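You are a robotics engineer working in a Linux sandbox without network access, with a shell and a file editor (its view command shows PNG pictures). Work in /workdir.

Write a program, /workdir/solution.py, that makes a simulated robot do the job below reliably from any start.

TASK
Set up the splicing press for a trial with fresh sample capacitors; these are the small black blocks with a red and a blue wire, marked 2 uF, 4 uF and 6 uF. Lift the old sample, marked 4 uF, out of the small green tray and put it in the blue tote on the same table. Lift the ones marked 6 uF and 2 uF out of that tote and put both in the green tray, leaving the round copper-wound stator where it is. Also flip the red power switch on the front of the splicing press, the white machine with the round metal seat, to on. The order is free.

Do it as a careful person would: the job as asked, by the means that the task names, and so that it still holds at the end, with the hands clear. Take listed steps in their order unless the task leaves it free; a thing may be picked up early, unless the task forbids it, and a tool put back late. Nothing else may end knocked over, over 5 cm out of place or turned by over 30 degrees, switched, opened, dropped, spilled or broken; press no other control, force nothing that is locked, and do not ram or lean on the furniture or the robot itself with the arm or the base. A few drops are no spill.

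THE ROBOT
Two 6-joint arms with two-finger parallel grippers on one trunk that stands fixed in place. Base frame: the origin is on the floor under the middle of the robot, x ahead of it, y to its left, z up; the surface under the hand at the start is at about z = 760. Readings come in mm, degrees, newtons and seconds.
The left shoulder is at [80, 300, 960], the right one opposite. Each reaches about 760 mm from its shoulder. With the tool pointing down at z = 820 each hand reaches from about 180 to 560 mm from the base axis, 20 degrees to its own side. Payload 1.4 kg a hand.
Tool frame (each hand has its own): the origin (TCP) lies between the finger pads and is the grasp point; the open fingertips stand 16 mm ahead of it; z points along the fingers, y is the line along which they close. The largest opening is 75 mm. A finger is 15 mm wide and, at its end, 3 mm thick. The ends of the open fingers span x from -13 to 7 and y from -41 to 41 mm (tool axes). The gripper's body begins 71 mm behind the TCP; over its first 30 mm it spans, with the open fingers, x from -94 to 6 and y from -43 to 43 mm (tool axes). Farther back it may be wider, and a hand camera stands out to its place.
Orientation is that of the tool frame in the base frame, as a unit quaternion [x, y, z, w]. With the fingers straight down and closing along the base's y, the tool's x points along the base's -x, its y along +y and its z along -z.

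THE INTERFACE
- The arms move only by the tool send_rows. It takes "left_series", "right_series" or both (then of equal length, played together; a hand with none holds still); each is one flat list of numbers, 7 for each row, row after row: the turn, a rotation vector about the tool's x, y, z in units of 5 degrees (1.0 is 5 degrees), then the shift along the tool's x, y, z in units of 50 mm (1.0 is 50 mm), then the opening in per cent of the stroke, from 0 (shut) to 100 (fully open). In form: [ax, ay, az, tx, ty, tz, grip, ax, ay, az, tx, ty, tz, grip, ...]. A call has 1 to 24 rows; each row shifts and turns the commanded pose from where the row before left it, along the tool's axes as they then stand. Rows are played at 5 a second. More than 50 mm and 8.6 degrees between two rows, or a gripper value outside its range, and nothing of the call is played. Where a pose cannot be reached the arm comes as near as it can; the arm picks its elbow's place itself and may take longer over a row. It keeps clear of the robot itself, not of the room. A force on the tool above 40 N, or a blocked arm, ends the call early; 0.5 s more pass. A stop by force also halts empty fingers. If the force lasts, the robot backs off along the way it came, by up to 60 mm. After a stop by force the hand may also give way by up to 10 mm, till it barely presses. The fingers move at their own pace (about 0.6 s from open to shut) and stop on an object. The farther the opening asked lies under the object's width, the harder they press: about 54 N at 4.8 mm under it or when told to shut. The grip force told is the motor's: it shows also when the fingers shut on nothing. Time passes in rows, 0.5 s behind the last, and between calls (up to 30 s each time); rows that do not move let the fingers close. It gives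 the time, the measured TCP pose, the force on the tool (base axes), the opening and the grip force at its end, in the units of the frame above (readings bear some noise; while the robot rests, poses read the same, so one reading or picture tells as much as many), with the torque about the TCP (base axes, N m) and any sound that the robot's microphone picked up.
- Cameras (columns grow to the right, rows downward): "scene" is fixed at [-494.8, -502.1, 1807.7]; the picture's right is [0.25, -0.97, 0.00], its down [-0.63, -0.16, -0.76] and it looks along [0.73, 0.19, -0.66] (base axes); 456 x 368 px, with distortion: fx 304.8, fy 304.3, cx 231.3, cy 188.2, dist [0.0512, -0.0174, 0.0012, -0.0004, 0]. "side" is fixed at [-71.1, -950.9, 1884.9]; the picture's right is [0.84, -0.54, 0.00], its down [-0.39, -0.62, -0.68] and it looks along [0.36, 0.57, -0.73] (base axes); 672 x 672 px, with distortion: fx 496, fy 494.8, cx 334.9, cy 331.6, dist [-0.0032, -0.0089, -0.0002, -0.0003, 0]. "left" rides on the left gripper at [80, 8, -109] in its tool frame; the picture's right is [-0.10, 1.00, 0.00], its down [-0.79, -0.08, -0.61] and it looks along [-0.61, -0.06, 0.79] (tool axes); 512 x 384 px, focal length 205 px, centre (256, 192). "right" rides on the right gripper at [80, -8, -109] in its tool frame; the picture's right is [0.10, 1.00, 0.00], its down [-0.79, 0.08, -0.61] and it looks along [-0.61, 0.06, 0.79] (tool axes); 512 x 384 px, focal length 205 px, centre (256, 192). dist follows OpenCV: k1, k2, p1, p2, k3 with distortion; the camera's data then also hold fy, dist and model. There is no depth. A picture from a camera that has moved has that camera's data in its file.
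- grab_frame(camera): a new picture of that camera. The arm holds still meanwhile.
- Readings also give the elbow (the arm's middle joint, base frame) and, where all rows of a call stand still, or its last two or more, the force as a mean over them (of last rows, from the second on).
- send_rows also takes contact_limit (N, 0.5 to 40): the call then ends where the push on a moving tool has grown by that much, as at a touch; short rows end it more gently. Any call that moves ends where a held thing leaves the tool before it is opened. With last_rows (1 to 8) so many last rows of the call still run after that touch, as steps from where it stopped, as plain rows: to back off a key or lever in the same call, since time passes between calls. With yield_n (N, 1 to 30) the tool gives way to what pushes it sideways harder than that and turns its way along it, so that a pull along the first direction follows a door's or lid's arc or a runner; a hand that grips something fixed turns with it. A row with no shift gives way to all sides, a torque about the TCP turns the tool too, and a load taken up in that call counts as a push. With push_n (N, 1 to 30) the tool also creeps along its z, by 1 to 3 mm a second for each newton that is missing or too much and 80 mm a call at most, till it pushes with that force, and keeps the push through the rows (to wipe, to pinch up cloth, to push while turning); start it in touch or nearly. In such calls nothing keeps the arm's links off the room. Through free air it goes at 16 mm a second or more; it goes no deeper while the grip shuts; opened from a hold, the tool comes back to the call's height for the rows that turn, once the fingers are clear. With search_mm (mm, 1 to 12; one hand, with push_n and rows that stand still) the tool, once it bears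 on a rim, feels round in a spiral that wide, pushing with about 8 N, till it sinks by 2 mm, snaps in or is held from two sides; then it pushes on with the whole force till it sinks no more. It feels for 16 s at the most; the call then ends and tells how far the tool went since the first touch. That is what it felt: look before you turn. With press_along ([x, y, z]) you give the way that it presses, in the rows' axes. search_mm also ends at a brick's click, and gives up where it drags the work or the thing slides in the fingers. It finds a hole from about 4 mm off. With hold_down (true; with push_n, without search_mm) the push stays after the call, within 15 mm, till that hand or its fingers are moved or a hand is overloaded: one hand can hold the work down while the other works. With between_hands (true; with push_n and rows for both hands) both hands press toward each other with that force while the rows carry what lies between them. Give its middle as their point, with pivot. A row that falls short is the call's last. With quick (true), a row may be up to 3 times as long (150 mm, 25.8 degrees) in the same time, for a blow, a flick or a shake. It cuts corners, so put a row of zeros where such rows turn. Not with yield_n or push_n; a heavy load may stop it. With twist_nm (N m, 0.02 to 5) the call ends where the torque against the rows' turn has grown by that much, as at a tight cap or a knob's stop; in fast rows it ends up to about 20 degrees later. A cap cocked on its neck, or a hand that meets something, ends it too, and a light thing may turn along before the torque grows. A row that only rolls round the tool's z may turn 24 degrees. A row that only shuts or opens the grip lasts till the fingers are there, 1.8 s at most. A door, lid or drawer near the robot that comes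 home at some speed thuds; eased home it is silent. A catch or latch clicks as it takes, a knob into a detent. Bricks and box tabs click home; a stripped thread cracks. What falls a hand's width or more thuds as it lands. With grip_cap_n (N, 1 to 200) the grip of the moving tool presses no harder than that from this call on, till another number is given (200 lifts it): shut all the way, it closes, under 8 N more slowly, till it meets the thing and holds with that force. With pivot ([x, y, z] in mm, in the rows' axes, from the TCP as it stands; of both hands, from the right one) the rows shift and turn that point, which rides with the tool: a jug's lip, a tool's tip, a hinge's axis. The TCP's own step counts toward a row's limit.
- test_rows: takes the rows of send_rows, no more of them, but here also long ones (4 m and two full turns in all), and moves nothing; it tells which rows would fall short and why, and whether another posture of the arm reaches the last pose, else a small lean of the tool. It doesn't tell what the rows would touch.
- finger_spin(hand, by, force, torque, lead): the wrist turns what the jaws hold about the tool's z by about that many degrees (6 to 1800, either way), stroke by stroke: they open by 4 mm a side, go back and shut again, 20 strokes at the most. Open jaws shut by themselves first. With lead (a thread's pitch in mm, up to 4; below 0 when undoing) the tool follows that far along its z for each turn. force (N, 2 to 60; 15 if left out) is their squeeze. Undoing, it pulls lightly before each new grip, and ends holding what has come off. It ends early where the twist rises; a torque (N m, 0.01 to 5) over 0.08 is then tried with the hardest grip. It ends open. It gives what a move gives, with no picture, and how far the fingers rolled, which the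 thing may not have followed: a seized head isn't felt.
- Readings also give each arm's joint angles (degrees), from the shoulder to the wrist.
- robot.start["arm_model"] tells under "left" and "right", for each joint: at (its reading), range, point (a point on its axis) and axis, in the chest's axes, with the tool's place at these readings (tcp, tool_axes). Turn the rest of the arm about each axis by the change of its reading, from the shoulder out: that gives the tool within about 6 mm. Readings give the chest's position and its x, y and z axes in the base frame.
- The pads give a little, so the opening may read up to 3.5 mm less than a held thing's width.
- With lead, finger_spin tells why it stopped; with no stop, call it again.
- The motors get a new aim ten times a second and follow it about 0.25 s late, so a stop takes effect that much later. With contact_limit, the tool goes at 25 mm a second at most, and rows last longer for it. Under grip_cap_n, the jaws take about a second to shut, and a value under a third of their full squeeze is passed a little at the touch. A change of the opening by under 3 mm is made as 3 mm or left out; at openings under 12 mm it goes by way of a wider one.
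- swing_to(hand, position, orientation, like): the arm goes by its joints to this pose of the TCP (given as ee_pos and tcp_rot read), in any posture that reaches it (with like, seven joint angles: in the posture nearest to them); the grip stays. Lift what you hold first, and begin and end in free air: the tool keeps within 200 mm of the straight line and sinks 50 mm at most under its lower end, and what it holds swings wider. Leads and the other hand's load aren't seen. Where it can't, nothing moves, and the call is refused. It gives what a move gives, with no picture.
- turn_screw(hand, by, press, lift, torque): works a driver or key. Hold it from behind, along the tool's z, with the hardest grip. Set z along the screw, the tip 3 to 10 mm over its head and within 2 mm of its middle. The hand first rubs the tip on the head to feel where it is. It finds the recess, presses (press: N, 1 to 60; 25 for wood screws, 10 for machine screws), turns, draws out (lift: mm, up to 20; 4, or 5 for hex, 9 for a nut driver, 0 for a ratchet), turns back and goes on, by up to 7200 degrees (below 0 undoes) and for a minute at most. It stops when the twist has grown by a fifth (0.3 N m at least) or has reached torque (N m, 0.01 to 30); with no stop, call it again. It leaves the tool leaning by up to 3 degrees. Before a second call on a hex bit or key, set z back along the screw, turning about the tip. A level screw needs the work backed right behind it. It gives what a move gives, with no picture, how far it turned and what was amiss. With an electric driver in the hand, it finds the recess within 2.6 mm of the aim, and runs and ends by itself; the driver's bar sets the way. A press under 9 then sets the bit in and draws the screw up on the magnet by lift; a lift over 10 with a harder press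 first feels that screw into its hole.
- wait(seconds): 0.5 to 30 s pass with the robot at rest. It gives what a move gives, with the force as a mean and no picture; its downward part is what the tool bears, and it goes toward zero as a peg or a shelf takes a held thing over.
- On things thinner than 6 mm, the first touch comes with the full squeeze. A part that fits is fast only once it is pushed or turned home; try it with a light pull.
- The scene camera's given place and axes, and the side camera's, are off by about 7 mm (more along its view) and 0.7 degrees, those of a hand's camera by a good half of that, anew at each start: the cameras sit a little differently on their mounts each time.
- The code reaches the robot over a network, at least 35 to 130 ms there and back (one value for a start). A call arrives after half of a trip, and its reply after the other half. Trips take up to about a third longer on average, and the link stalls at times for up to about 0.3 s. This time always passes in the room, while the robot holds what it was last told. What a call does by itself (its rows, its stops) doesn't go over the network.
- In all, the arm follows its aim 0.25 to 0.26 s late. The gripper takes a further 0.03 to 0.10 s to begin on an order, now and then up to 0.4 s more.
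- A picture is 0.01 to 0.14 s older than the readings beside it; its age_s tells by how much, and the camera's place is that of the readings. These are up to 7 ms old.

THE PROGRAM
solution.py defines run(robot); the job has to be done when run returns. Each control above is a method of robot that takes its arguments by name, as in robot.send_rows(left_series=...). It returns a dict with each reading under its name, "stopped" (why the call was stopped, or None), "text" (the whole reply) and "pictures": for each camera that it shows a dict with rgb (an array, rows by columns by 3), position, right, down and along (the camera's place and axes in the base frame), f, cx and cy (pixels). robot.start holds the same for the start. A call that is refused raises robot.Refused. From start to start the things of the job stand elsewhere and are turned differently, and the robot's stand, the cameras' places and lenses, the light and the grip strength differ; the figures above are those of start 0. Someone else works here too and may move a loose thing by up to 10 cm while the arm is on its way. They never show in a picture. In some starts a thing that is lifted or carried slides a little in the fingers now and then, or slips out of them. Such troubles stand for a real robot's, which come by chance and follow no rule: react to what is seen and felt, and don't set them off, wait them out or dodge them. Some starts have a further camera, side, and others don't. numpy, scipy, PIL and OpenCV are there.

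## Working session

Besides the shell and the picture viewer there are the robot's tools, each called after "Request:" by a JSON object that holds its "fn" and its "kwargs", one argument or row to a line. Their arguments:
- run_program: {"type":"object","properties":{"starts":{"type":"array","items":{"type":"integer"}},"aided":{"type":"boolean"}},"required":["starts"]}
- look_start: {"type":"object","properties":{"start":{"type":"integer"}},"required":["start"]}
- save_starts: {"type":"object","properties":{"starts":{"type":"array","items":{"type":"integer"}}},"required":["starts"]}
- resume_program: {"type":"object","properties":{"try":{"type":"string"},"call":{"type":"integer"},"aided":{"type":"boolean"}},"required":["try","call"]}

Start 0 reads:
clock: 0.0
left_ee_pos: [396.5, 299.7, 885.7]
left_tcp_rot: [0.004, 1.0, 0.003, 0.0]
left_force: [0.1, 0.0, 0.5]
left_ft_torque: [0.0, 0.0, -0.02]
left_width: 75.0
left_grasp_force: 0.1
left_joint angles: [0.2, 26.6, 0.0, 93.2, 60.2, 90.3, -0.2]
left_elbow: [197.9, 299.0, 1196.0]
right_ee_pos: [398.1, -297.7, 884.7]
right_tcp_rot: [-0.005, 1.0, 0.003, 0.002]
right_force: [0.2, 0.6, 0.0]
right_ft_torque: [-0.02, -0.01, -0.01]
right_width: 75.0
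right_grasp_force: 0.1
right_joint angles: [0.3, 26.8, 0.0, 93.2, 59.8, 89.7, -0.3]
right_elbow: [199.1, -299.1, 1196.1]
chest position: [0.1, 0.1, 960.1]
chest axes: [[1.0, 0.0, 0.0], [0.0, 1.0, 0.0], [0.0, 0.0, 1.0]]
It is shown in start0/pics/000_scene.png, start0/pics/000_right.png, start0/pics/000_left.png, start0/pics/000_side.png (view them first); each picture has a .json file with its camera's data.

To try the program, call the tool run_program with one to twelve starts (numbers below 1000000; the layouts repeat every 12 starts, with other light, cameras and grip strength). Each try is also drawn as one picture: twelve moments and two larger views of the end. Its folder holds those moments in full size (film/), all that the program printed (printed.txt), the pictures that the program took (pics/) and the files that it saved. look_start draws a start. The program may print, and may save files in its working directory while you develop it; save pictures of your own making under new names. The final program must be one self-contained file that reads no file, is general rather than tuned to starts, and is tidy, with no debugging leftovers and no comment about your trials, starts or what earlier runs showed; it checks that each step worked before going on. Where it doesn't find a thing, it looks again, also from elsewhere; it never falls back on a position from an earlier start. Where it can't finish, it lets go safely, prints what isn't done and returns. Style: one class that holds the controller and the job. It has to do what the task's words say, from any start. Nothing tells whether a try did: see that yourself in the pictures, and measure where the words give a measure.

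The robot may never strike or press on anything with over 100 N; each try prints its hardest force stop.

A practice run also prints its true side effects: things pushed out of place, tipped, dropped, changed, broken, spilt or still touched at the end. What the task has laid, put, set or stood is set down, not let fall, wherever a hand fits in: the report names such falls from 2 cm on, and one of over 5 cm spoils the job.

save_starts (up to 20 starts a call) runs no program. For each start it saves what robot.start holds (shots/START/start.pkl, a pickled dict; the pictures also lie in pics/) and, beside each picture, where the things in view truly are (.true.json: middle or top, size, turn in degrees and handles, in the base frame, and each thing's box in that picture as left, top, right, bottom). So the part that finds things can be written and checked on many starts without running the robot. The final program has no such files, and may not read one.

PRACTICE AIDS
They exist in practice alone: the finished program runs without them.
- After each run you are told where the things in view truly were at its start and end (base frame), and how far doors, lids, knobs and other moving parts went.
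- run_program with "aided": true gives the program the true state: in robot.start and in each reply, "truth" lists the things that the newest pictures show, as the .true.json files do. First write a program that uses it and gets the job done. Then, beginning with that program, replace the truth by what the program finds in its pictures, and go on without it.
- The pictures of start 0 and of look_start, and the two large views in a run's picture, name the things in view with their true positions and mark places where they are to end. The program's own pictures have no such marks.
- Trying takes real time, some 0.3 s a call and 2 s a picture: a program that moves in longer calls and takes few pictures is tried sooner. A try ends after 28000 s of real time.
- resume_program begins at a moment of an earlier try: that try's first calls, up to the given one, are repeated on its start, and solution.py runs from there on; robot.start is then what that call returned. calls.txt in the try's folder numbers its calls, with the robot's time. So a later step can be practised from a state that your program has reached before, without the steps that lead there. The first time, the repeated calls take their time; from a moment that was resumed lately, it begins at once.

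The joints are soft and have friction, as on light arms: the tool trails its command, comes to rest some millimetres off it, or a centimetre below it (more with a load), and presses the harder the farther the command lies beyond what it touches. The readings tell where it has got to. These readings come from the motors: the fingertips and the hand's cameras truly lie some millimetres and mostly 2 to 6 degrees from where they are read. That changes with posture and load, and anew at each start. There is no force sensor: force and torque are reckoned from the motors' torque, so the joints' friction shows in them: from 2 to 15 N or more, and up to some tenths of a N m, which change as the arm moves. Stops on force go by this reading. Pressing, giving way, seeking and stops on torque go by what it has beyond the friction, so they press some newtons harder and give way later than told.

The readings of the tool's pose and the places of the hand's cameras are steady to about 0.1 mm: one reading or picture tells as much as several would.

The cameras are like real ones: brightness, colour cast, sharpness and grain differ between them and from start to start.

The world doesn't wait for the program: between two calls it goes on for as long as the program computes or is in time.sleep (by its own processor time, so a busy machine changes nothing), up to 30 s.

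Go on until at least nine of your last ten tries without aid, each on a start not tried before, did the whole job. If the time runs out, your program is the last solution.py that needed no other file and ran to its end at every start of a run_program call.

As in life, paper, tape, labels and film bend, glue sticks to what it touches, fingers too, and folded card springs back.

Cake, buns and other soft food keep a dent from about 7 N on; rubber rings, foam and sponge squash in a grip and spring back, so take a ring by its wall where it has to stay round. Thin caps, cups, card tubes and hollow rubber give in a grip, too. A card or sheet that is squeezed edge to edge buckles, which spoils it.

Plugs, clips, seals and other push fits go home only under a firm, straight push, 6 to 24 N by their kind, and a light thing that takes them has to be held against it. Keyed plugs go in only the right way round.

```bash
cd /workdir; ls -laR . | head -50; cat start0/pics/*.json; nproc; python3 -c "import sys,cv2,scipy,numpy;print(sys.version,cv2.__version__,scipy.__version__,numpy.__version__)"; pip list 2>/dev/null
```

```text
.:
total 16
drwxr-xr-x  4 agent agent 4096 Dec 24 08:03 .
drwxr-xr-x 22 root  root  4096 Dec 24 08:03 ..
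drwxr-xr-x  2 agent agent 4096 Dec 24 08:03 pics
drwxr-xr-x  3 agent agent 4096 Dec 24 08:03 start0

./pics:
total 8
drwxr-xr-x 2 agent agent 4096 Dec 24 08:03 .
drwxr-xr-x 4 agent agent 4096 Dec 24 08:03 ..

./start0:
total 12
drwxr-xr-x 3 agent agent 4096 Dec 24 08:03 .
drwxr-xr-x 4 agent agent 4096 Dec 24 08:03 ..
drwxr-xr-x 2 agent agent 4096 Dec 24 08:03 pics

./start0/pics:
total 1532
drwxr-xr-x 2 agent agent   4096 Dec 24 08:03 .
drwxr-xr-x 3 agent agent   4096 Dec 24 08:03 ..
-rw-r--r-- 1 agent agent    196 Jan  1  1970 000_left.json
-rw-r--r-- 1 agent agent 299480 Jan  1  1970 000_left.png
-rw-r--r-- 1 agent agent    192 Jan  1  1970 000_right.json
-rw-r--r-- 1 agent agent 318320 Jan  1  1970 000_right.png
-rw-r--r-- 1 agent agent    276 Jan  1  1970 000_scene.json
-rw-r--r-- 1 agent agent 284050 Jan  1  1970 000_scene.png
-rw-r--r-- 1 agent agent    278 Jan  1  1970 000_side.json
-rw-r--r-- 1 agent agent 631195 Jan  1  1970 000_side.png
{"position": [317.3, 307.7, 995.5], "right": [0.1041, 0.9946, 0.0069], "down": [0.7864, -0.0865, 0.6117], "along": [0.6089, -0.0583, -0.7911], "f": 204.7, "cx": 256.0, "cy": 192.0, "age_s": 0.047}{"position": [315.9, -306.7, 994.2], "right": [-0.1096, 0.994, 0.007], "down": [0.7837, 0.0821, 0.6156], "along": [0.6113, 0.073, -0.788], "f": 204.7, "cx": 256.0, "cy": 192.0, "age_s": 0.052}{"position": [-494.8, -502.1, 1807.7], "right": [0.2496, -0.9683, 0.0], "down": [-0.6342, -0.1635, -0.7557], "along": [0.7317, 0.1886, -0.655], "f": 304.8, "cx": 231.3, "cy": 188.2, "fy": 304.3, "dist": [0.0512, -0.0174, 0.0012, -0.0004, 0], "model": "radial", "age_s": 0.024}{"position": [-71.1, -950.9, 1884.9], "right": [0.8441, -0.5362, 0.0], "down": [-0.3939, -0.6201, -0.6785], "along": [0.3638, 0.5727, -0.7346], "f": 496.0, "cx": 334.9, "cy": 331.6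, "fy": 494.8, "dist": [-0.0032, -0.0089, -0.0002, -0.0003, 0], "model": "radial", "age_s": 0.039}2
3.13.15 (main, Aug  5 2026, 12:25:43) [GCC 15.3.0] 4.12.0 1.16.1 2.3.5
```

View /workdir/start0/pics/000_scene.png

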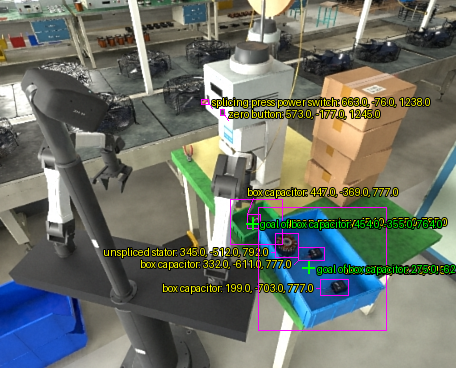

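View /workdir/start0/pics/000_side.png

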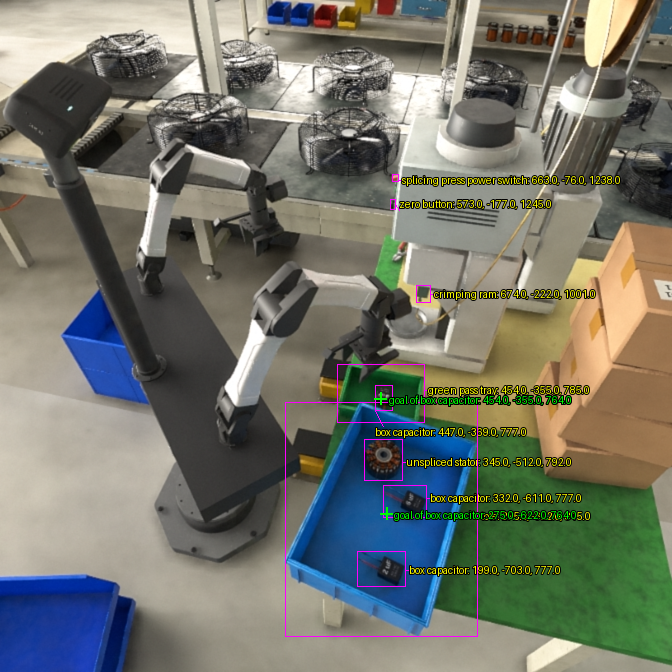

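View /workdir/start0/pics/000_left.png

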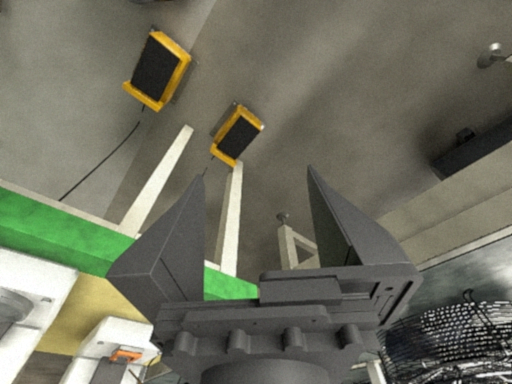

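View /workdir/start0/pics/000_right.png

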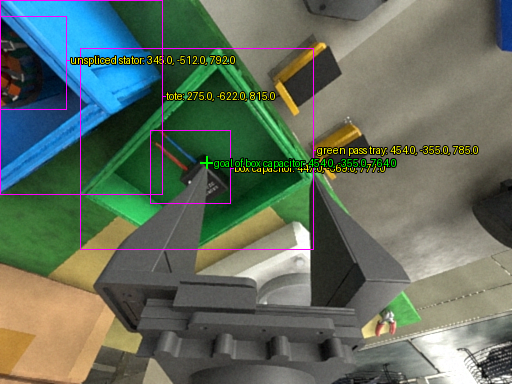

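Request:
{"fn": "save_starts", "kwargs": {
  "starts": [0,1,2,3,4,5,6,7,8,9,10,11,12,13,14,15,16,17,18,19]
}}

```text
shots/0: start.pkl, pics/000_scene.true.json, pics/000_right.true.json, pics/000_left.true.json, pics/000_side.true.json
shots/1: start.pkl, pics/000_scene.true.json, pics/000_right.true.json, pics/000_left.true.json, pics/000_side.true.json
shots/2: start.pkl, pics/000_scene.true.json, pics/000_right.true.json, pics/000_left.true.json, pics/000_side.true.json
start 3: the simulator could not run this start; take another
shots/4: start.pkl, pics/000_scene.true.json, pics/000_right.true.json, pics/000_left.true.json, pics/000_side.true.json
shots/5: start.pkl, pics/000_scene.true.json, pics/000_right.true.json, pics/000_left.true.json, pics/000_side.true.json
shots/6: start.pkl, pics/000_scene.true.json, pics/000_right.true.json, pics/000_left.true.json, pics/000_side.true.json
start 7: the simulator could not run this start; take another
shots/8: start.pkl, pics/000_scene.true.json, pics/000_right.true.json, pics/000_left.true.json, pics/000_side.true.json
shots/9: start.pkl, pics/000_scene.true.json, pics/000_right.true.json, pics/000_left.true.json, pics/000_side.true.json
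shots/10: start.pkl, pics/000_scene.true.json, pics/000_right.true.json, pics/000_left.true.json, pics/000_side.true.json
shots/11: start.pkl, pics/000_scene.true.json, pics/000_right.true.json, pics/000_left.true.json, pics/000_side.true.json
shots/12: start.pkl, pics/000_scene.true.json, pics/000_right.true.json, pics/000_left.true.json, pics/000_side.true.json
shots/13: start.pkl, pics/000_scene.true.json, pics/000_right.true.json, pics/000_left.true.json, pics/000_side.true.json
shots/14: start.pkl, pics/000_scene.true.json, pics/000_right.true.json, pics/000_left.true.json, pics/000_side.true.json
start 15: the simulator could not run this start; take another
shots/16: start.pkl, pics/000_scene.true.json, pics/000_right.true.json, pics/000_left.true.json, pics/000_side.true.json
shots/17: start.pkl, pics/000_scene.true.json, pics/000_right.true.json, pics/000_left.true.json, pics/000_side.true.json
shots/18: start.pkl, pics/000_scene.true.json, pics/000_right.true.json, pics/000_left.true.json, pics/000_side.true.json
shots/19: start.pkl, pics/000_scene.true.json, pics/000_right.true.json, pics/000_left.true.json, pics/000_side.true.json
```

```bash
cd /workdir; ls -R shots/0; for f in shots/0/pics/*.true.json; do echo $f; cat $f; echo; done; python3 -c "
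import pickle,pprint
d=pickle.load(open('shots/0/start.pkl','rb'))
for k,v in d.items():
    if k=='pictures':
        for c,p in v.items(): print(c,{a:(b if a!='rgb' else b.shape) for a,b in p.items()})
    else: print(k, v)
"
```

```text
shots/0:
pics
start.pkl

shots/0/pics:
000_left.json
000_left.png
000_left.true.json
000_right.json
000_right.png
000_right.true.json
000_scene.json
000_scene.png
000_scene.true.json
000_side.json
000_side.png
000_side.true.json
shots/0/pics/000_left.true.json
{"time_s": 0.0, "things": [{"name": "box capacitor", "centre": [447.0, -369.0, 777.0], "size": [38.0, 100.0, 26.0], "yaw": 135.0, "tilt": 0, "foot_top_z": [764.0, 790.0]}, {"name": "blue tote", "top": [275.0, -622.0, 764.0], "size": [384.0, 230.0], "yaw": 35.0}, {"name": "box capacitor", "centre": [332.0, -611.0, 777.0], "size": [38.0, 100.0, 26.0], "yaw": 29.0, "tilt": 0, "foot_top_z": [764.0, 790.0]}, {"name": "green pass tray", "top": [454.0, -355.0, 764.0], "size": [184.0, 90.0], "yaw": 135.0}, {"name": "box capacitor", "centre": [199.0, -703.0, 777.0], "size": [38.0, 100.0, 26.0], "yaw": 32.0, "tilt": 0, "foot_top_z": [764.0, 790.0]}, {"name": "splicing press power switch", "centre": [663.0, -76.0, 1238.0], "handles": [[658.0, -71.0, 1234.0]], "moves": "turns", "axis": [0.71, 0.71, 0.0], "pivot": [674.0, -87.0, 1245.0], "now": -0.0, "shut_open": [0.0, 50.0]}, {"name": "green pass tray", "centre": [454.0, -355.0, 785.0], "size": [200.0, 140.0, 50.0], "yaw": 135.0, "tilt": 0, "foot_top_z": [760.0, 810.0]}, {"name": "unspliced stator", "centre": [345.0, -512.0, 792.0], "size": [90.0, 90.0, 56.0], "yaw": 35.0, "tilt": 0, "foot_top_z": [764.0, 820.0]}, {"name": "crimping ram", "centre": [674.0, -222.0, 1001.0], "moves": "slides", "axis": [0.0, 0.0, -1.0], "now": -0.0, "shut_open":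 [0.0, 45.0]}, {"name": "tote", "centre": [275.0, -622.0, 815.0], "size": [400.0, 280.0, 110.0], "yaw": 35.0, "tilt": 0, "foot_top_z": [760.0, 870.0]}, {"name": "zero button", "centre": [573.0, -177.0, 1245.0], "handles": [[570.0, -174.0, 1245.0]], "moves": "slides", "axis": [0.71, -0.71, 0.0], "now": -0.0, "shut_open": [0.0, 4.0]}]}
shots/0/pics/000_right.true.json
{"time_s": 0.0, "things": [{"name": "box capacitor", "centre": [447.0, -369.0, 777.0], "size": [38.0, 100.0, 26.0], "yaw": 135.0, "tilt": 0, "foot_top_z": [764.0, 790.0], "box": [150, 130, 230, 203]}, {"name": "blue tote", "top": [275.0, -622.0, 764.0], "size": [384.0, 230.0], "yaw": 35.0}, {"name": "box capacitor", "centre": [332.0, -611.0, 777.0], "size": [38.0, 100.0, 26.0], "yaw": 29.0, "tilt": 0, "foot_top_z": [764.0, 790.0]}, {"name": "green pass tray", "top": [454.0, -355.0, 764.0], "size": [184.0, 90.0], "yaw": 135.0}, {"name": "box capacitor", "centre": [199.0, -703.0, 777.0], "size": [38.0, 100.0, 26.0], "yaw": 32.0, "tilt": 0, "foot_top_z": [764.0, 790.0]}, {"name": "splicing press power switch", "centre": [663.0, -76.0, 1238.0], "handles": [[658.0, -71.0, 1234.0]], "moves": "turns", "axis": [0.71, 0.71, 0.0], "pivot": [674.0, -87.0, 1245.0], "now": -0.0, "shut_open": [0.0, 50.0]}, {"name": "green pass tray", "centre": [454.0, -355.0, 785.0], "size": [200.0, 140.0, 50.0], "yaw": 135.0, "tilt": 0, "foot_top_z": [760.0, 810.0], "box": [80, 48, 313, 249]}, {"name": "unspliced stator", "centre": [345.0, -512.0, 792.0], "size": [90.0, 90.0, 56.0], "yaw": 35.0, "tilt": 0, "foot_top_z": [764.0, 820.0], "box": [0, 16, 66, 109]}, {"name": "crimping ram", "centre": [674.0, -222.0, 1001.0], "moves": "slides", "axis": [0.0, 0.0, -1.0], "now": -0.0, "shut_open": [0.0, 45.0]}, {"name": "tote", "centre": [275.0,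 -622.0, 815.0], "size": [400.0, 280.0, 110.0], "yaw": 35.0, "tilt": 0, "foot_top_z": [760.0, 870.0], "box": [0, 0, 162, 194]}, {"name": "zero button", "centre": [573.0, -177.0, 1245.0], "handles": [[570.0, -174.0, 1245.0]], "moves": "slides", "axis": [0.71, -0.71, 0.0], "now": -0.0, "shut_open": [0.0, 4.0]}]}
shots/0/pics/000_scene.true.json
{"time_s": 0.0, "things": [{"name": "box capacitor", "centre": [447.0, -369.0, 777.0], "size": [38.0, 100.0, 26.0], "yaw": 135.0, "tilt": 0, "foot_top_z": [764.0, 790.0], "box": [247, 214, 260, 228]}, {"name": "blue tote", "top": [275.0, -622.0, 764.0], "size": [384.0, 230.0], "yaw": 35.0}, {"name": "box capacitor", "centre": [332.0, -611.0, 777.0], "size": [38.0, 100.0, 26.0], "yaw": 29.0, "tilt": 0, "foot_top_z": [764.0, 790.0], "box": [298, 247, 324, 260]}, {"name": "green pass tray", "top": [454.0, -355.0, 764.0], "size": [184.0, 90.0], "yaw": 135.0}, {"name": "box capacitor", "centre": [199.0, -703.0, 777.0], "size": [38.0, 100.0, 26.0], "yaw": 32.0, "tilt": 0, "foot_top_z": [764.0, 790.0], "box": [320, 279, 348, 295]}, {"name": "splicing press power switch", "centre": [663.0, -76.0, 1238.0], "handles": [[658.0, -71.0, 1234.0]], "moves": "turns", "axis": [0.71, 0.71, 0.0], "pivot": [674.0, -87.0, 1245.0], "now": -0.0, "shut_open": [0.0, 50.0], "box": [201, 99, 208, 104]}, {"name": "green pass tray", "centre": [454.0, -355.0, 785.0], "size": [200.0, 140.0, 50.0], "yaw": 135.0, "tilt": 0, "foot_top_z": [760.0, 810.0], "box": [230, 199, 282, 244]}, {"name": "unspliced stator", "centre": [345.0, -512.0, 792.0], "size": [90.0, 90.0, 56.0], "yaw": 35.0, "tilt": 0, "foot_top_z": [764.0, 820.0], "box": [275, 233, 298, 257]}, {"name": "crimping ram", "centre": [674.0, -222.0, 1001.0], "moves": "slides", "axis": [0.0, 0.0, -1.0], "now":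 -0.0, "shut_open": [0.0, 45.0]}, {"name": "tote", "centre": [275.0, -622.0, 815.0], "size": [400.0, 280.0, 110.0], "yaw": 35.0, "tilt": 0, "foot_top_z": [760.0, 870.0], "box": [258, 207, 386, 330]}, {"name": "zero button", "centre": [573.0, -177.0, 1245.0], "handles": [[570.0, -174.0, 1245.0]], "moves": "slides", "axis": [0.71, -0.71, 0.0], "now": -0.0, "shut_open": [0.0, 4.0], "box": [220, 109, 224, 115]}]}
shots/0/pics/000_side.true.json
{"time_s": 0.0, "things": [{"name": "box capacitor", "centre": [447.0, -369.0, 777.0], "size": [38.0, 100.0, 26.0], "yaw": 135.0, "tilt": 0, "foot_top_z": [764.0, 790.0], "box": [375, 385, 392, 410]}, {"name": "blue tote", "top": [275.0, -622.0, 764.0], "size": [384.0, 230.0], "yaw": 35.0}, {"name": "box capacitor", "centre": [332.0, -611.0, 777.0], "size": [38.0, 100.0, 26.0], "yaw": 29.0, "tilt": 0, "foot_top_z": [764.0, 790.0], "box": [383, 485, 426, 517]}, {"name": "green pass tray", "top": [454.0, -355.0, 764.0], "size": [184.0, 90.0], "yaw": 135.0}, {"name": "box capacitor", "centre": [199.0, -703.0, 777.0], "size": [38.0, 100.0, 26.0], "yaw": 32.0, "tilt": 0, "foot_top_z": [764.0, 790.0], "box": [357, 551, 405, 586]}, {"name": "splicing press power switch", "centre": [663.0, -76.0, 1238.0], "handles": [[658.0, -71.0, 1234.0]], "moves": "turns", "axis": [0.71, 0.71, 0.0], "pivot": [674.0, -87.0, 1245.0], "now": -0.0, "shut_open": [0.0, 50.0], "box": [392, 174, 398, 181]}, {"name": "green pass tray", "centre": [454.0, -355.0, 785.0], "size": [200.0, 140.0, 50.0], "yaw": 135.0, "tilt": 0, "foot_top_z": [760.0, 810.0], "box": [337, 364, 424, 422]}, {"name": "unspliced stator", "centre": [345.0, -512.0, 792.0], "size": [90.0, 90.0, 56.0], "yaw": 35.0, "tilt": 0, "foot_top_z": [764.0, 820.0], "box": [364, 439, 402, 480]}, {"name": "crimping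 ram", "centre": [674.0, -222.0, 1001.0], "moves": "slides", "axis": [0.0, 0.0, -1.0], "now": -0.0, "shut_open": [0.0, 45.0], "box": [416, 285, 430, 302]}, {"name": "tote", "centre": [275.0, -622.0, 815.0], "size": [400.0, 280.0, 110.0], "yaw": 35.0, "tilt": 0, "foot_top_z": [760.0, 870.0], "box": [285, 402, 477, 636]}, {"name": "zero button", "centre": [573.0, -177.0, 1245.0], "handles": [[570.0, -174.0, 1245.0]], "moves": "slides", "axis": [0.71, -0.71, 0.0], "now": -0.0, "shut_open": [0.0, 4.0], "box": [390, 199, 395, 209]}]}
stopped None
text clock: 0.0
left_ee_pos: [396.5, 299.7, 885.7]
left_tcp_rot: [0.004, 1.0, 0.003, 0.0]
left_force: [0.1, 0.0, 0.5]
left_ft_torque: [0.0, 0.0, -0.02]
left_width: 75.0
left_grasp_force: 0.1
left_joint angles: [0.2, 26.6, 0.0, 93.2, 60.2, 90.3, -0.2]
left_elbow: [197.9, 299.0, 1196.0]
right_ee_pos: [398.1, -297.7, 884.7]
right_tcp_rot: [-0.005, 1.0, 0.003, 0.002]
right_force: [0.2, 0.6, 0.0]
right_ft_torque: [-0.02, -0.01, -0.01]
right_width: 75.0
right_grasp_force: 0.1
right_joint angles: [0.3, 26.8, 0.0, 93.2, 59.8, 89.7, -0.3]
right_elbow: [199.1, -299.1, 1196.1]
chest position: [0.1, 0.1, 960.1]
chest axes: [[1.0, 0.0, 0.0], [0.0, 1.0, 0.0], [0.0, 0.0, 1.0]]
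clock 0.0
left_ee_pos [396.5, 299.7, 885.7]
left_tcp_rot [0.004, 1.0, 0.003, 0.0]
left_force [0.1, 0.0, 0.5]
left_ft_torque [0.0, 0.0, -0.02]
left_width 75.0
left_grasp_force 0.1
left_joint angles [0.2, 26.6, 0.0, 93.2, 60.2, 90.3, -0.2]
left_elbow [197.9, 299.0, 1196.0]
right_ee_pos [398.1, -297.7, 884.7]
right_tcp_rot [-0.005, 1.0, 0.003, 0.002]
right_force [0.2, 0.6, 0.0]
right_ft_torque [-0.02, -0.01, -0.01]
right_width 75.0
right_grasp_force 0.1
right_joint angles [0.3, 26.8, 0.0, 93.2, 59.8, 89.7, -0.3]
right_elbow [199.1, -299.1, 1196.1]
chest position [0.1, 0.1, 960.1]
chest axes [[1.0, 0.0, 0.0], [0.0, 1.0, 0.0], [0.0, 0.0, 1.0]]
scene {'position': array([-494.8, -502.1, 1807.7]), 'right': array([ 0.2496, -0.9683,  0.    ]), 'down': array([-0.6342, -0.1635, -0.7557]), 'along': array([ 0.7317,  0.1886, -0.655 ]), 'f': 304.8, 'cx': 231.3, 'cy': 188.2, 'fy': 304.3, 'dist': array([ 0.0512, -0.0174,  0.0012, -0.0004,  0.    ]), 'model': 'radial', 'age_s': 0.024, 'rgb': (368, 456, 3)}
right {'position': array([ 315.9, -306.7,  994.2]), 'right': array([-0.1096,  0.994 ,  0.007 ]), 'down': array([0.7837, 0.0821, 0.6156]), 'along': array([ 0.6113,  0.073 , -0.788 ]), 'f': 204.7, 'cx': 256.0, 'cy': 192.0, 'age_s': 0.052, 'rgb': (384, 512, 3)}
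left {'position': array([317.3, 307.7, 995.5]), 'right': array([0.1041, 0.9946, 0.0069]), 'down': array([ 0.7864, -0.0865,  0.6117]), 'along': array([ 0.6089, -0.0583, -0.7911]), 'f': 204.7, 'cx': 256.0, 'cy': 192.0, 'age_s': 0.047, 'rgb': (384, 512, 3)}
side {'position': array([ -71.1, -950.9, 1884.9]), 'right': array([ 0.8441, -0.5362,  0.    ]), 'down': array([-0.3939, -0.6201, -0.6785]), 'along': array([ 0.3638,  0.5727, -0.7346]), 'f': 496.0, 'cx': 334.9, 'cy': 331.6, 'fy': 494.8, 'dist': array([-0.0032, -0.0089, -0.0002, -0.0003,  0.    ]), 'model': 'radial', 'age_s': 0.039, 'rgb': (672, 672, 3)}
arm_model {'left': {'at': [0.24, 26.64, 0.0, 93.24, 60.17, 90.3, -0.25], 'range': [[-148.0, 173.0], [-88.0, 118.0], [0.0, 0.0], [2.0, 175.0], [-88.0, 88.0], [2.0, 178.0], [-118.0, 118.0]], 'point': [[60.0, 300.0, -40.9], [80.0, 299.9, 0.0], [80.0, 299.9, 0.0], [198.4, 299.4, 236.0], [440.7, 298.4, 165.9], [480.1, 298.2, 91.9], [440.6, 298.6, 56.6]], 'axis': [[0.0, 0.0, -1.0], [0.0042, 1.0, 0.0], [0.0, 0.0, 0.0], [0.0042, 1.0, 0.0], [0.0042, 1.0, 0.0], [1.0, -0.0042, -0.0008], [0.0008, -0.0052, 1.0]], 'slides': [False, False, False, False, False, False, False], 'tcp': [396.5, 299.6, -74.3], 'tool_axes': [[-1.0, 0.0085, 0.0008], [0.0085, 1.0, 0.0052], [-0.0008, 0.0052, -1.0]]}, 'right': {'at': [0.26, 26.81, 0.0, 93.25, 59.78, 89.66, -0.32], 'range': [[-148.0, 173.0], [-88.0, 118.0], [0.0, 0.0], [2.0, 175.0], [-88.0, 88.0], [2.0, 178.0], [-118.0, 118.0]], 'point': [[60.0, -300.0, -40.9], [80.0, -299.9, 0.0], [80.0, -299.9, 0.0], [199.1, -299.3, 235.6], [441.2, -298.3, 164.8], [480.9, -298.1, 91.0], [441.5, -298.1, 55.5]], 'axis': [[0.0, 0.0, 1.0], [-0.0045, 1.0, 0.0], [0.0, 0.0, 0.0], [-0.0045, 1.0, 0.0], [-0.0045, 1.0, 0.0], [-1.0, -0.0045, -0.0029], [0.0029, 0.0059, -1.0]],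 'slides': [False, False, False, False, False, False, False], 'tcp': [397.9, -297.7, -75.6], 'tool_axes': [[-0.9999, -0.01, -0.0029], [-0.01, 0.9999, 0.0059], [0.0029, 0.0059, -1.0]]}}
```

```bash
cd /workdir; cat > summ.py <<'E'
import json,glob,os,pickle,sys
for s in sorted(int(x) for x in os.listdir('shots')):
    t=json.load(open(f'shots/{s}/pics/000_scene.true.json'))['things']
    d=pickle.load(open(f'shots/{s}/start.pkl','rb'))
    print('==',s,s%12,list(d['pictures']), d['pictures']['scene']['position'], d['pictures']['scene']['f'],d['pictures']['scene']['rgb'].shape, d['right_ee_pos'], d['chest position'])
    for x in sorted(t,key=lambda x:x['name']):
        if 'top' in x: continue
        print('   ',x['name'],x['centre'],x.get('size',''),x.get('yaw',''),x.get('axis',''),x.get('now',''))
E
python3 summ.py
```

```text
== 0 0 ['scene', 'right', 'left', 'side'] [-494.8 -502.1 1807.7] 304.8 (368, 456, 3) [398.1, -297.7, 884.7] [0.1, 0.1, 960.1]
    box capacitor [447.0, -369.0, 777.0] [38.0, 100.0, 26.0] 135.0  
    box capacitor [332.0, -611.0, 777.0] [38.0, 100.0, 26.0] 29.0  
    box capacitor [199.0, -703.0, 777.0] [38.0, 100.0, 26.0] 32.0  
    crimping ram [674.0, -222.0, 1001.0]   [0.0, 0.0, -1.0] -0.0
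    green pass tray [454.0, -355.0, 785.0] [200.0, 140.0, 50.0] 135.0  
    splicing press power switch [663.0, -76.0, 1238.0]   [0.71, 0.71, 0.0] -0.0
    tote [275.0, -622.0, 815.0] [400.0, 280.0, 110.0] 35.0  
    unspliced stator [345.0, -512.0, 792.0] [90.0, 90.0, 56.0] 35.0  
    zero button [573.0, -177.0, 1245.0]   [0.71, -0.71, 0.0] -0.0
== 1 1 ['scene', 'right', 'left', 'side'] [ -87.9 -677.4 1975.1] 295.5 (368, 456, 3) [397.9, -299.5, 884.6] [0.1, 0.1, 960.0]
    box capacitor [564.0, -487.0, 777.0] [38.0, 100.0, 26.0] 135.0  
    box capacitor [363.0, -655.0, 777.0] [38.0, 100.0, 26.0] -46.0  
    box capacitor [239.0, -551.0, 777.0] [38.0, 100.0, 26.0] -43.0  
    crimping ram [674.0, -222.0, 1001.0]   [0.0, 0.0, -1.0] -0.0
    green pass tray [571.0, -473.0, 785.0] [200.0, 140.0, 50.0] 135.0  
    splicing press power switch [663.0, -76.0, 1238.0]   [0.71, 0.71, 0.0] -0.0
    tote [338.0, -602.0, 815.0] [400.0, 280.0, 110.0] -40.0  
    unspliced stator [462.0, -641.0, 792.0] [90.0, 90.0, 56.0] -40.0  
    zero button [573.0, -177.0, 1245.0]   [0.71, -0.71, 0.0] -0.0
== 2 2 ['scene', 'right', 'left', 'side'] [ 331.1  519.9 1836.8] 497.7 (368, 456, 3) [187.5, -625.8, 882.0] [0.1, 0.1, 960.0]
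    box capacitor [524.0, -447.0, 777.0] [38.0, 100.0, 26.0] 135.0  
    box capacitor [300.0, -581.0, 777.0] [38.0, 100.0, 26.0] 143.0  
    box capacitor [437.0, -666.0, 777.0] [38.0, 100.0, 26.0] 145.0  
    green pass tray [532.0, -433.0, 785.0] [200.0, 140.0, 50.0] 135.0  
    splicing press power switch [663.0, -76.0, 1238.0]   [0.71, 0.71, 0.0] -0.0
    tote [332.0, -629.0, 815.0] [400.0, 280.0, 110.0] 148.0  
    unspliced stator [204.0, -609.0, 792.0] [90.0, 90.0, 56.0] 148.0  
== 4 4 ['scene', 'right', 'left', 'side'] [  440.  -1000.7  1947.5] 283.6 (368, 456, 3) [190.9, -627.5, 889.2] [-0.2, 0.1, 960.0]
    box capacitor [519.0, -442.0, 777.0] [38.0, 100.0, 26.0] 135.0  
    box capacitor [269.0, -604.0, 777.0] [38.0, 100.0, 26.0] 124.0  
    box capacitor [374.0, -727.0, 777.0] [38.0, 100.0, 26.0] 127.0  
    green pass tray [527.0, -428.0, 785.0] [200.0, 140.0, 50.0] 135.0  
    splicing press power switch [628.0, -41.0, 1238.0]   [0.71, 0.71, 0.0] -0.0
    tote [285.0, -660.0, 815.0] [400.0, 280.0, 110.0] 130.0  
    unspliced stator [169.0, -601.0, 792.0] [90.0, 90.0, 56.0] 130.0  
== 5 5 ['scene', 'right', 'left', 'side'] [ 554.3  297.3 2005.5] 497.7 (368, 456, 3) [188.2, -622.5, 885.0] [-0.2, 0.1, 960.0]
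    box capacitor [492.0, -434.0, 777.0] [38.0, 100.0, 26.0] 135.0  
    box capacitor [268.0, -721.0, 777.0] [38.0, 100.0, 26.0] -46.0  
    box capacitor [146.0, -616.0, 777.0] [38.0, 100.0, 26.0] -44.0  
    green pass tray [500.0, -420.0, 785.0] [200.0, 140.0, 50.0] 135.0  
    splicing press power switch [628.0, -111.0, 1238.0]   [0.71, 0.71, 0.0] -0.0
    tote [244.0, -668.0, 815.0] [400.0, 280.0, 110.0] -41.0  
    unspliced stator [368.0, -708.0, 792.0] [90.0, 90.0, 56.0] -41.0  
== 6 6 ['scene', 'right', 'left', 'side'] [    5.9 -1341.3  2034. ] 363.8 (368, 456, 3) [394.1, -297.7, 884.4] [0.0, -0.0, 960.1]
    box capacitor [466.0, -319.0, 777.0] [38.0, 100.0, 26.0] 135.0  
    box capacitor [431.0, -634.0, 777.0] [38.0, 100.0, 26.0] 33.0  
    box capacitor [306.0, -736.0, 777.0] [38.0, 100.0, 26.0] 36.0  
    crimping ram [674.0, -151.0, 1001.0]   [0.0, 0.0, -1.0] -0.0
    green pass tray [474.0, -304.0, 785.0] [200.0, 140.0, 50.0] 135.0  
    splicing press power switch [663.0, -5.0, 1238.0]   [0.71, 0.71, 0.0] -0.0
    tote [375.0, -649.0, 815.0] [400.0, 280.0, 110.0] 39.0  
    unspliced stator [436.0, -534.0, 792.0] [90.0, 90.0, 56.0] 39.0  
    zero button [573.0, -107.0, 1245.0]   [0.71, -0.71, 0.0] -0.0
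== 8 8 ['scene', 'right', 'left', 'side'] [ 454.5  630.6 1678.8] 497.7 (368, 456, 3) [189.1, -623.7, 882.5] [0.0, 0.1, 960.0]
    box capacitor [538.0, -391.0, 777.0] [38.0, 100.0, 26.0] 135.0  
    box capacitor [270.0, -600.0, 777.0] [38.0, 100.0, 26.0] -147.0  
    box capacitor [396.0, -500.0, 777.0] [38.0, 100.0, 26.0] -144.0  
    green pass tray [546.0, -376.0, 785.0] [200.0, 140.0, 50.0] 135.0  
    splicing press power switch [628.0, 30.0, 1238.0]   [0.71, 0.71, 0.0] -0.0
    tote [326.0, -586.0, 815.0] [400.0, 280.0, 110.0] -141.0  
    unspliced stator [264.0, -700.0, 792.0] [90.0, 90.0, 56.0] -141.0  
== 9 9 ['scene', 'right', 'left', 'side'] [-144.3 -682.4 1983.7] 303.0 (368, 456, 3) [160.2, -538.5, 883.1] [-0.1, -0.0, 960.0]
    box capacitor [570.0, -356.0, 777.0] [38.0, 100.0, 26.0] 135.0  
    box capacitor [401.0, -607.0, 777.0] [38.0, 100.0, 26.0] 42.0  
    box capacitor [293.0, -726.0, 777.0] [38.0, 100.0, 26.0] 45.0  
    splicing press power switch [698.0, -41.0, 1238.0]   [0.71, 0.71, 0.0] -0.0
    tote [348.0, -629.0, 815.0] [400.0, 280.0, 110.0] 48.0  
    unspliced stator [391.0, -507.0, 792.0] [90.0, 90.0, 56.0] 48.0  
== 10 10 ['scene', 'right', 'left', 'side'] [-206.4 -742.  1951.8] 284.2 (368, 456, 3) [396.9, -298.3, 884.3] [0.0, -0.0, 960.0]
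    box capacitor [436.0, -359.0, 777.0] [38.0, 100.0, 26.0] 135.0  
    box capacitor [256.0, -619.0, 777.0] [38.0, 100.0, 26.0] 137.0  
    box capacitor [385.0, -716.0, 777.0] [38.0, 100.0, 26.0] 140.0  
    crimping ram [639.0, -187.0, 1001.0]   [0.0, 0.0, -1.0] -0.0
    green pass tray [443.0, -345.0, 785.0] [200.0, 140.0, 50.0] 135.0  
    tote [284.0, -670.0, 815.0] [400.0, 280.0, 110.0] 143.0  
    unspliced stator [158.0, -637.0, 792.0] [90.0, 90.0, 56.0] 143.0  
== 11 11 ['scene', 'right', 'left', 'side'] [-182.2 -734.1 1879.6] 317.8 (368, 456, 3) [160.7, -538.0, 883.7] [-0.2, -0.1, 959.9]
    box capacitor [570.0, -422.0, 777.0] [38.0, 100.0, 26.0] 135.0  
    box capacitor [388.0, -594.0, 777.0] [38.0, 100.0, 26.0] 129.0  
    box capacitor [502.0, -708.0, 777.0] [38.0, 100.0, 26.0] 132.0  
    splicing press power switch [663.0, -5.0, 1238.0]   [0.71, 0.71, 0.0] -0.0
    tote [408.0, -648.0, 815.0] [400.0, 280.0, 110.0] 135.0  
    unspliced stator [288.0, -599.0, 792.0] [90.0, 90.0, 56.0] 135.0  
== 12 0 ['scene', 'right', 'left', 'side'] [-441.2 -694.7 1780.7] 285.4 (368, 456, 3) [398.0, -302.8, 884.5] [-0.0, -0.1, 959.9]
    box capacitor [447.0, -369.0, 777.0] [38.0, 100.0, 26.0] 135.0  
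    box capacitor [332.0, -611.0, 777.0] [38.0, 100.0, 26.0] 29.0  
    box capacitor [199.0, -703.0, 777.0] [38.0, 100.0, 26.0] 32.0  
    crimping ram [674.0, -222.0, 1001.0]   [0.0, 0.0, -1.0] -0.0
    green pass tray [454.0, -355.0, 785.0] [200.0, 140.0, 50.0] 135.0  
    splicing press power switch [663.0, -76.0, 1238.0]   [0.71, 0.71, 0.0] -0.0
    tote [275.0, -622.0, 815.0] [400.0, 280.0, 110.0] 35.0  
    unspliced stator [345.0, -512.0, 792.0] [90.0, 90.0, 56.0] 35.0  
    zero button [573.0, -177.0, 1245.0]   [0.71, -0.71, 0.0] -0.0
== 13 1 ['scene', 'right', 'left', 'side'] [ -41.6 -743.2 1964.9] 293.1 (368, 456, 3) [397.5, -299.8, 884.5] [0.0, 0.0, 960.0]
    box capacitor [564.0, -487.0, 777.0] [38.0, 100.0, 26.0] 135.0  
    box capacitor [363.0, -655.0, 777.0] [38.0, 100.0, 26.0] -46.0  
    box capacitor [239.0, -551.0, 777.0] [38.0, 100.0, 26.0] -43.0  
    crimping ram [674.0, -222.0, 1001.0]   [0.0, 0.0, -1.0] -0.0
    green pass tray [571.0, -473.0, 785.0] [200.0, 140.0, 50.0] 135.0  
    splicing press power switch [663.0, -76.0, 1238.0]   [0.71, 0.71, 0.0] -0.0
    tote [338.0, -602.0, 815.0] [400.0, 280.0, 110.0] -40.0  
    unspliced stator [462.0, -641.0, 792.0] [90.0, 90.0, 56.0] -40.0  
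    zero button [573.0, -177.0, 1245.0]   [0.71, -0.71, 0.0] -0.0
== 14 2 ['scene', 'right', 'left', 'side'] [ 526.2  501.5 1842.9] 497.7 (368, 456, 3) [188.9, -623.8, 881.5] [0.0, 0.2, 960.0]
    box capacitor [524.0, -447.0, 777.0] [38.0, 100.0, 26.0] 135.0  
    box capacitor [300.0, -581.0, 777.0] [38.0, 100.0, 26.0] 143.0  
    box capacitor [437.0, -666.0, 777.0] [38.0, 100.0, 26.0] 145.0  
    green pass tray [532.0, -433.0, 785.0] [200.0, 140.0, 50.0] 135.0  
    splicing press power switch [663.0, -76.0, 1238.0]   [0.71, 0.71, 0.0] -0.0
    tote [332.0, -629.0, 815.0] [400.0, 280.0, 110.0] 148.0  
    unspliced stator [204.0, -609.0, 792.0] [90.0, 90.0, 56.0] 148.0  
== 16 4 ['scene', 'right', 'left', 'side'] [ 395.1  614.2 1707.4] 497.7 (368, 456, 3) [188.7, -627.8, 887.2] [0.1, -0.2, 960.1]
    box capacitor [519.0, -442.0, 777.0] [38.0, 100.0, 26.0] 135.0  
    box capacitor [269.0, -604.0, 777.0] [38.0, 100.0, 26.0] 124.0  
    box capacitor [374.0, -727.0, 777.0] [38.0, 100.0, 26.0] 127.0  
    green pass tray [527.0, -428.0, 785.0] [200.0, 140.0, 50.0] 135.0  
    splicing press power switch [628.0, -41.0, 1238.0]   [0.71, 0.71, 0.0] -0.0
    tote [285.0, -660.0, 815.0] [400.0, 280.0, 110.0] 130.0  
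    unspliced stator [169.0, -601.0, 792.0] [90.0, 90.0, 56.0] 130.0  
== 17 5 ['scene', 'right', 'left', 'side'] [-754.7 -803.1 1905. ] 393.3 (368, 456, 3) [187.4, -624.7, 885.6] [0.1, -0.0, 960.0]
    box capacitor [492.0, -434.0, 777.0] [38.0, 100.0, 26.0] 135.0  
    box capacitor [268.0, -721.0, 777.0] [38.0, 100.0, 26.0] -46.0  
    box capacitor [146.0, -616.0, 777.0] [38.0, 100.0, 26.0] -44.0  
    green pass tray [500.0, -420.0, 785.0] [200.0, 140.0, 50.0] 135.0  
    splicing press power switch [628.0, -111.0, 1238.0]   [0.71, 0.71, 0.0] -0.0
    tote [244.0, -668.0, 815.0] [400.0, 280.0, 110.0] -41.0  
    unspliced stator [368.0, -708.0, 792.0] [90.0, 90.0, 56.0] -41.0  
== 18 6 ['scene', 'right', 'left', 'side'] [ 669.8  470.9 2295.8] 497.7 (368, 456, 3) [394.1, -299.6, 884.6] [0.1, -0.1, 959.9]
    box capacitor [466.0, -319.0, 777.0] [38.0, 100.0, 26.0] 135.0  
    box capacitor [431.0, -634.0, 777.0] [38.0, 100.0, 26.0] 33.0  
    box capacitor [306.0, -736.0, 777.0] [38.0, 100.0, 26.0] 36.0  
    crimping ram [674.0, -151.0, 1001.0]   [0.0, 0.0, -1.0] -0.0
    green pass tray [474.0, -304.0, 785.0] [200.0, 140.0, 50.0] 135.0  
    splicing press power switch [663.0, -5.0, 1238.0]   [0.71, 0.71, 0.0] -0.0
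    tote [375.0, -649.0, 815.0] [400.0, 280.0, 110.0] 39.0  
    unspliced stator [436.0, -534.0, 792.0] [90.0, 90.0, 56.0] 39.0  
    zero button [573.0, -107.0, 1245.0]   [0.71, -0.71, 0.0] -0.0
== 19 7 ['scene', 'right', 'left', 'side'] [ 306.9  648.3 1654.4] 307.5 (368, 456, 3) [194.0, -624.8, 886.7] [-0.1, 0.1, 960.0]
    box capacitor [591.0, -335.0, 777.0] [38.0, 100.0, 26.0] 135.0  
    box capacitor [338.0, -563.0, 777.0] [38.0, 100.0, 26.0] 107.0  
    box capacitor [400.0, -712.0, 777.0] [38.0, 100.0, 26.0] 109.0  
    splicing press power switch [698.0, -41.0, 1238.0]   [0.71, 0.71, 0.0] -0.0
    tote [336.0, -622.0, 815.0] [400.0, 280.0, 110.0] 112.0  
    unspliced stator [244.0, -529.0, 792.0] [90.0, 90.0, 56.0] 113.0  
```

```bash
cd /workdir; mkdir -p v; python3 -c "
from PIL import Image
import os
ss=[0,1,2,4,5,6,8,9,10,11,12,19]
ims=[Image.open(f'shots/{s}/pics/000_scene.png') for s in ss]
print([i.size for i in ims])
W=max(i.size[0] for i in ims);H=max(i.size[1] for i in ims)
M=Image.new('RGB',(W*4,H*3))
for k,i in enumerate(ims): M.paste(i,((k%4)*W,(k//4)*H))
M.save('v/scenes.png')
"
```

```text
[(456, 368), (456, 368), (456, 368), (456, 368), (456, 368), (456, 368), (456, 368), (456, 368), (456, 368), (456, 368), (456, 368), (456, 368)]
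```

View /workdir/v/scenes.png

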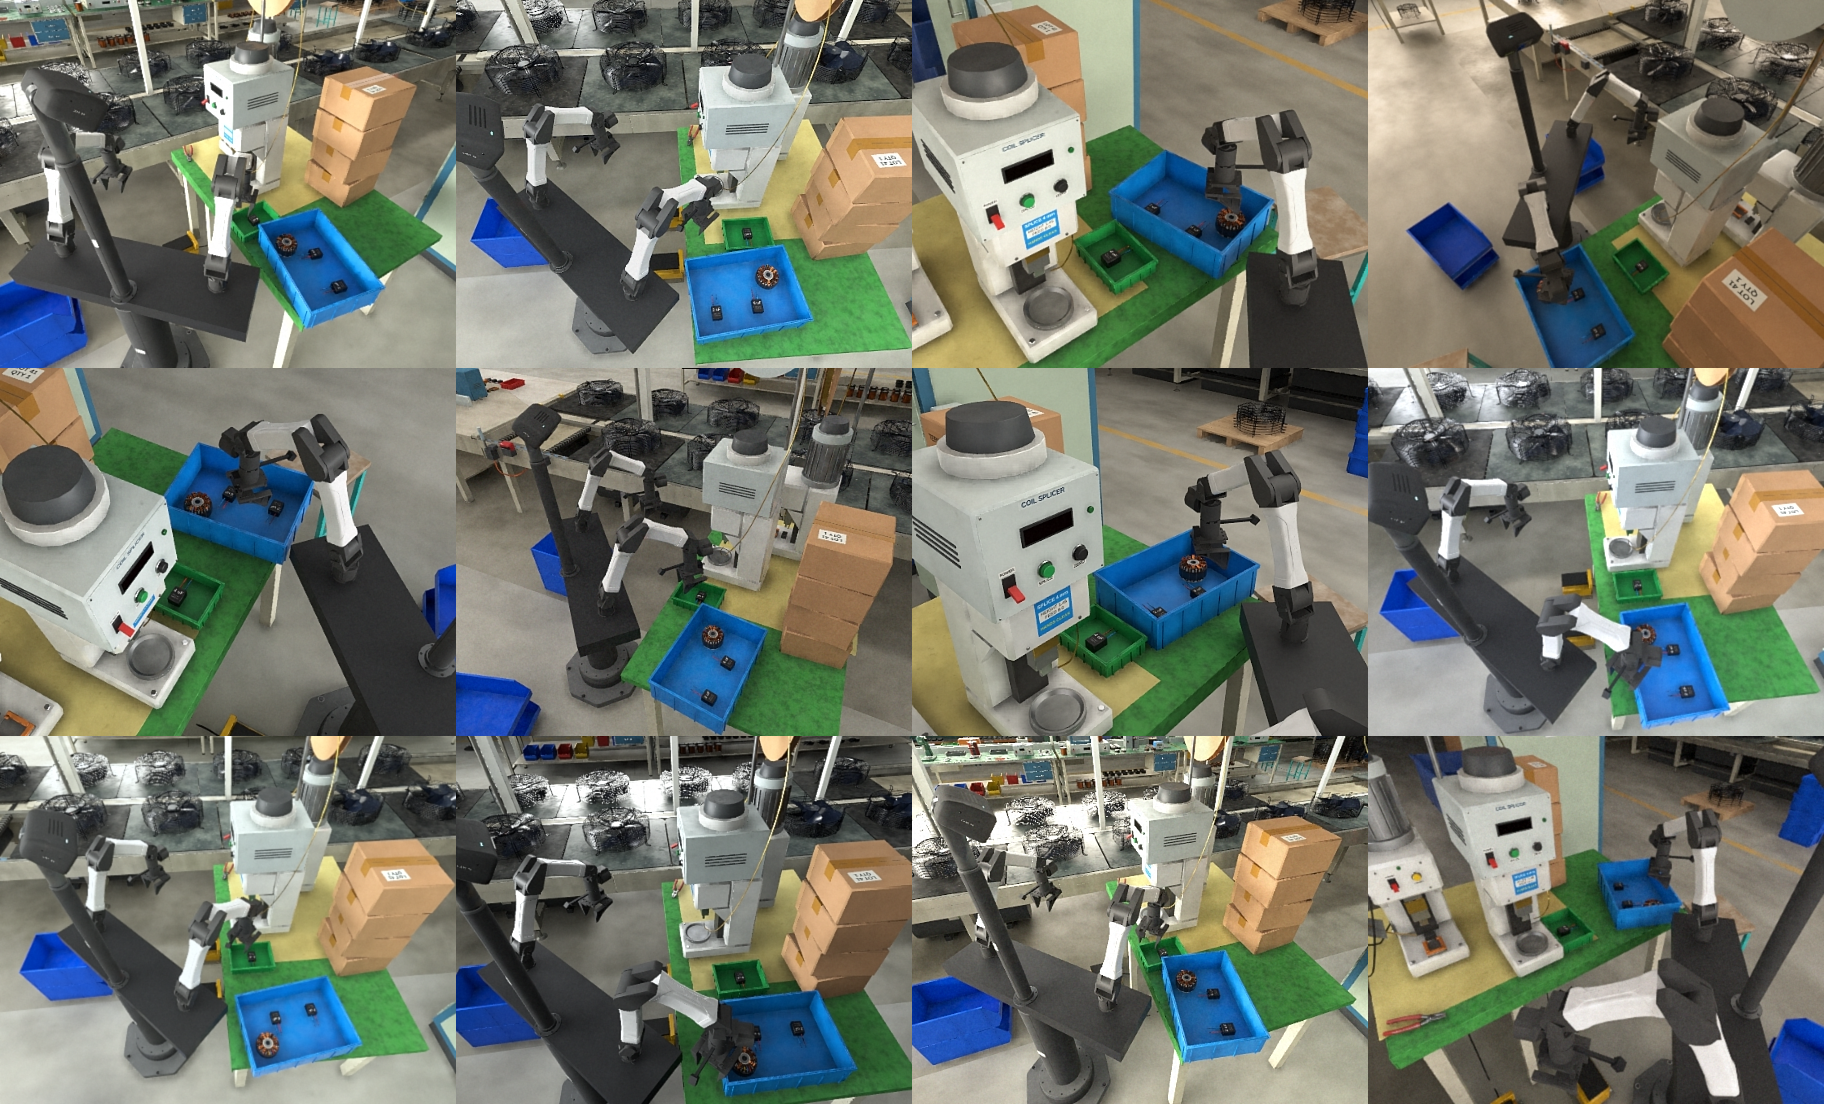

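```bash
cd /workdir; python3 -c "
from PIL import Image
import os
ss=[1,2,4,5,8,19]
ims=[Image.open(f'shots/{s}/pics/000_side.png') for s in ss]
print([i.size for i in ims])
W=max(i.size[0] for i in ims);H=max(i.size[1] for i in ims)
M=Image.new('RGB',(W*3,H*2))
for k,i in enumerate(ims): M.paste(i,((k%3)*W,(k//3)*H))
M.save('v/sides.png')
ss=[0,1,2,4,5,6,8,9,11]
ims=[Image.open(f'shots/{s}/pics/000_right.png') for s in ss]
W=max(i.size[0] for i in ims);H=max(i.size[1] for i in ims)
M=Image.new('RGB',(W*3,H*3))
for k,i in enumerate(ims): M.paste(i,((k%3)*W,(k//3)*H))
M.save('v/rights.png')
"
```

```text
[(672, 672), (672, 672), (672, 672), (672, 672), (672, 672), (672, 672)]
```

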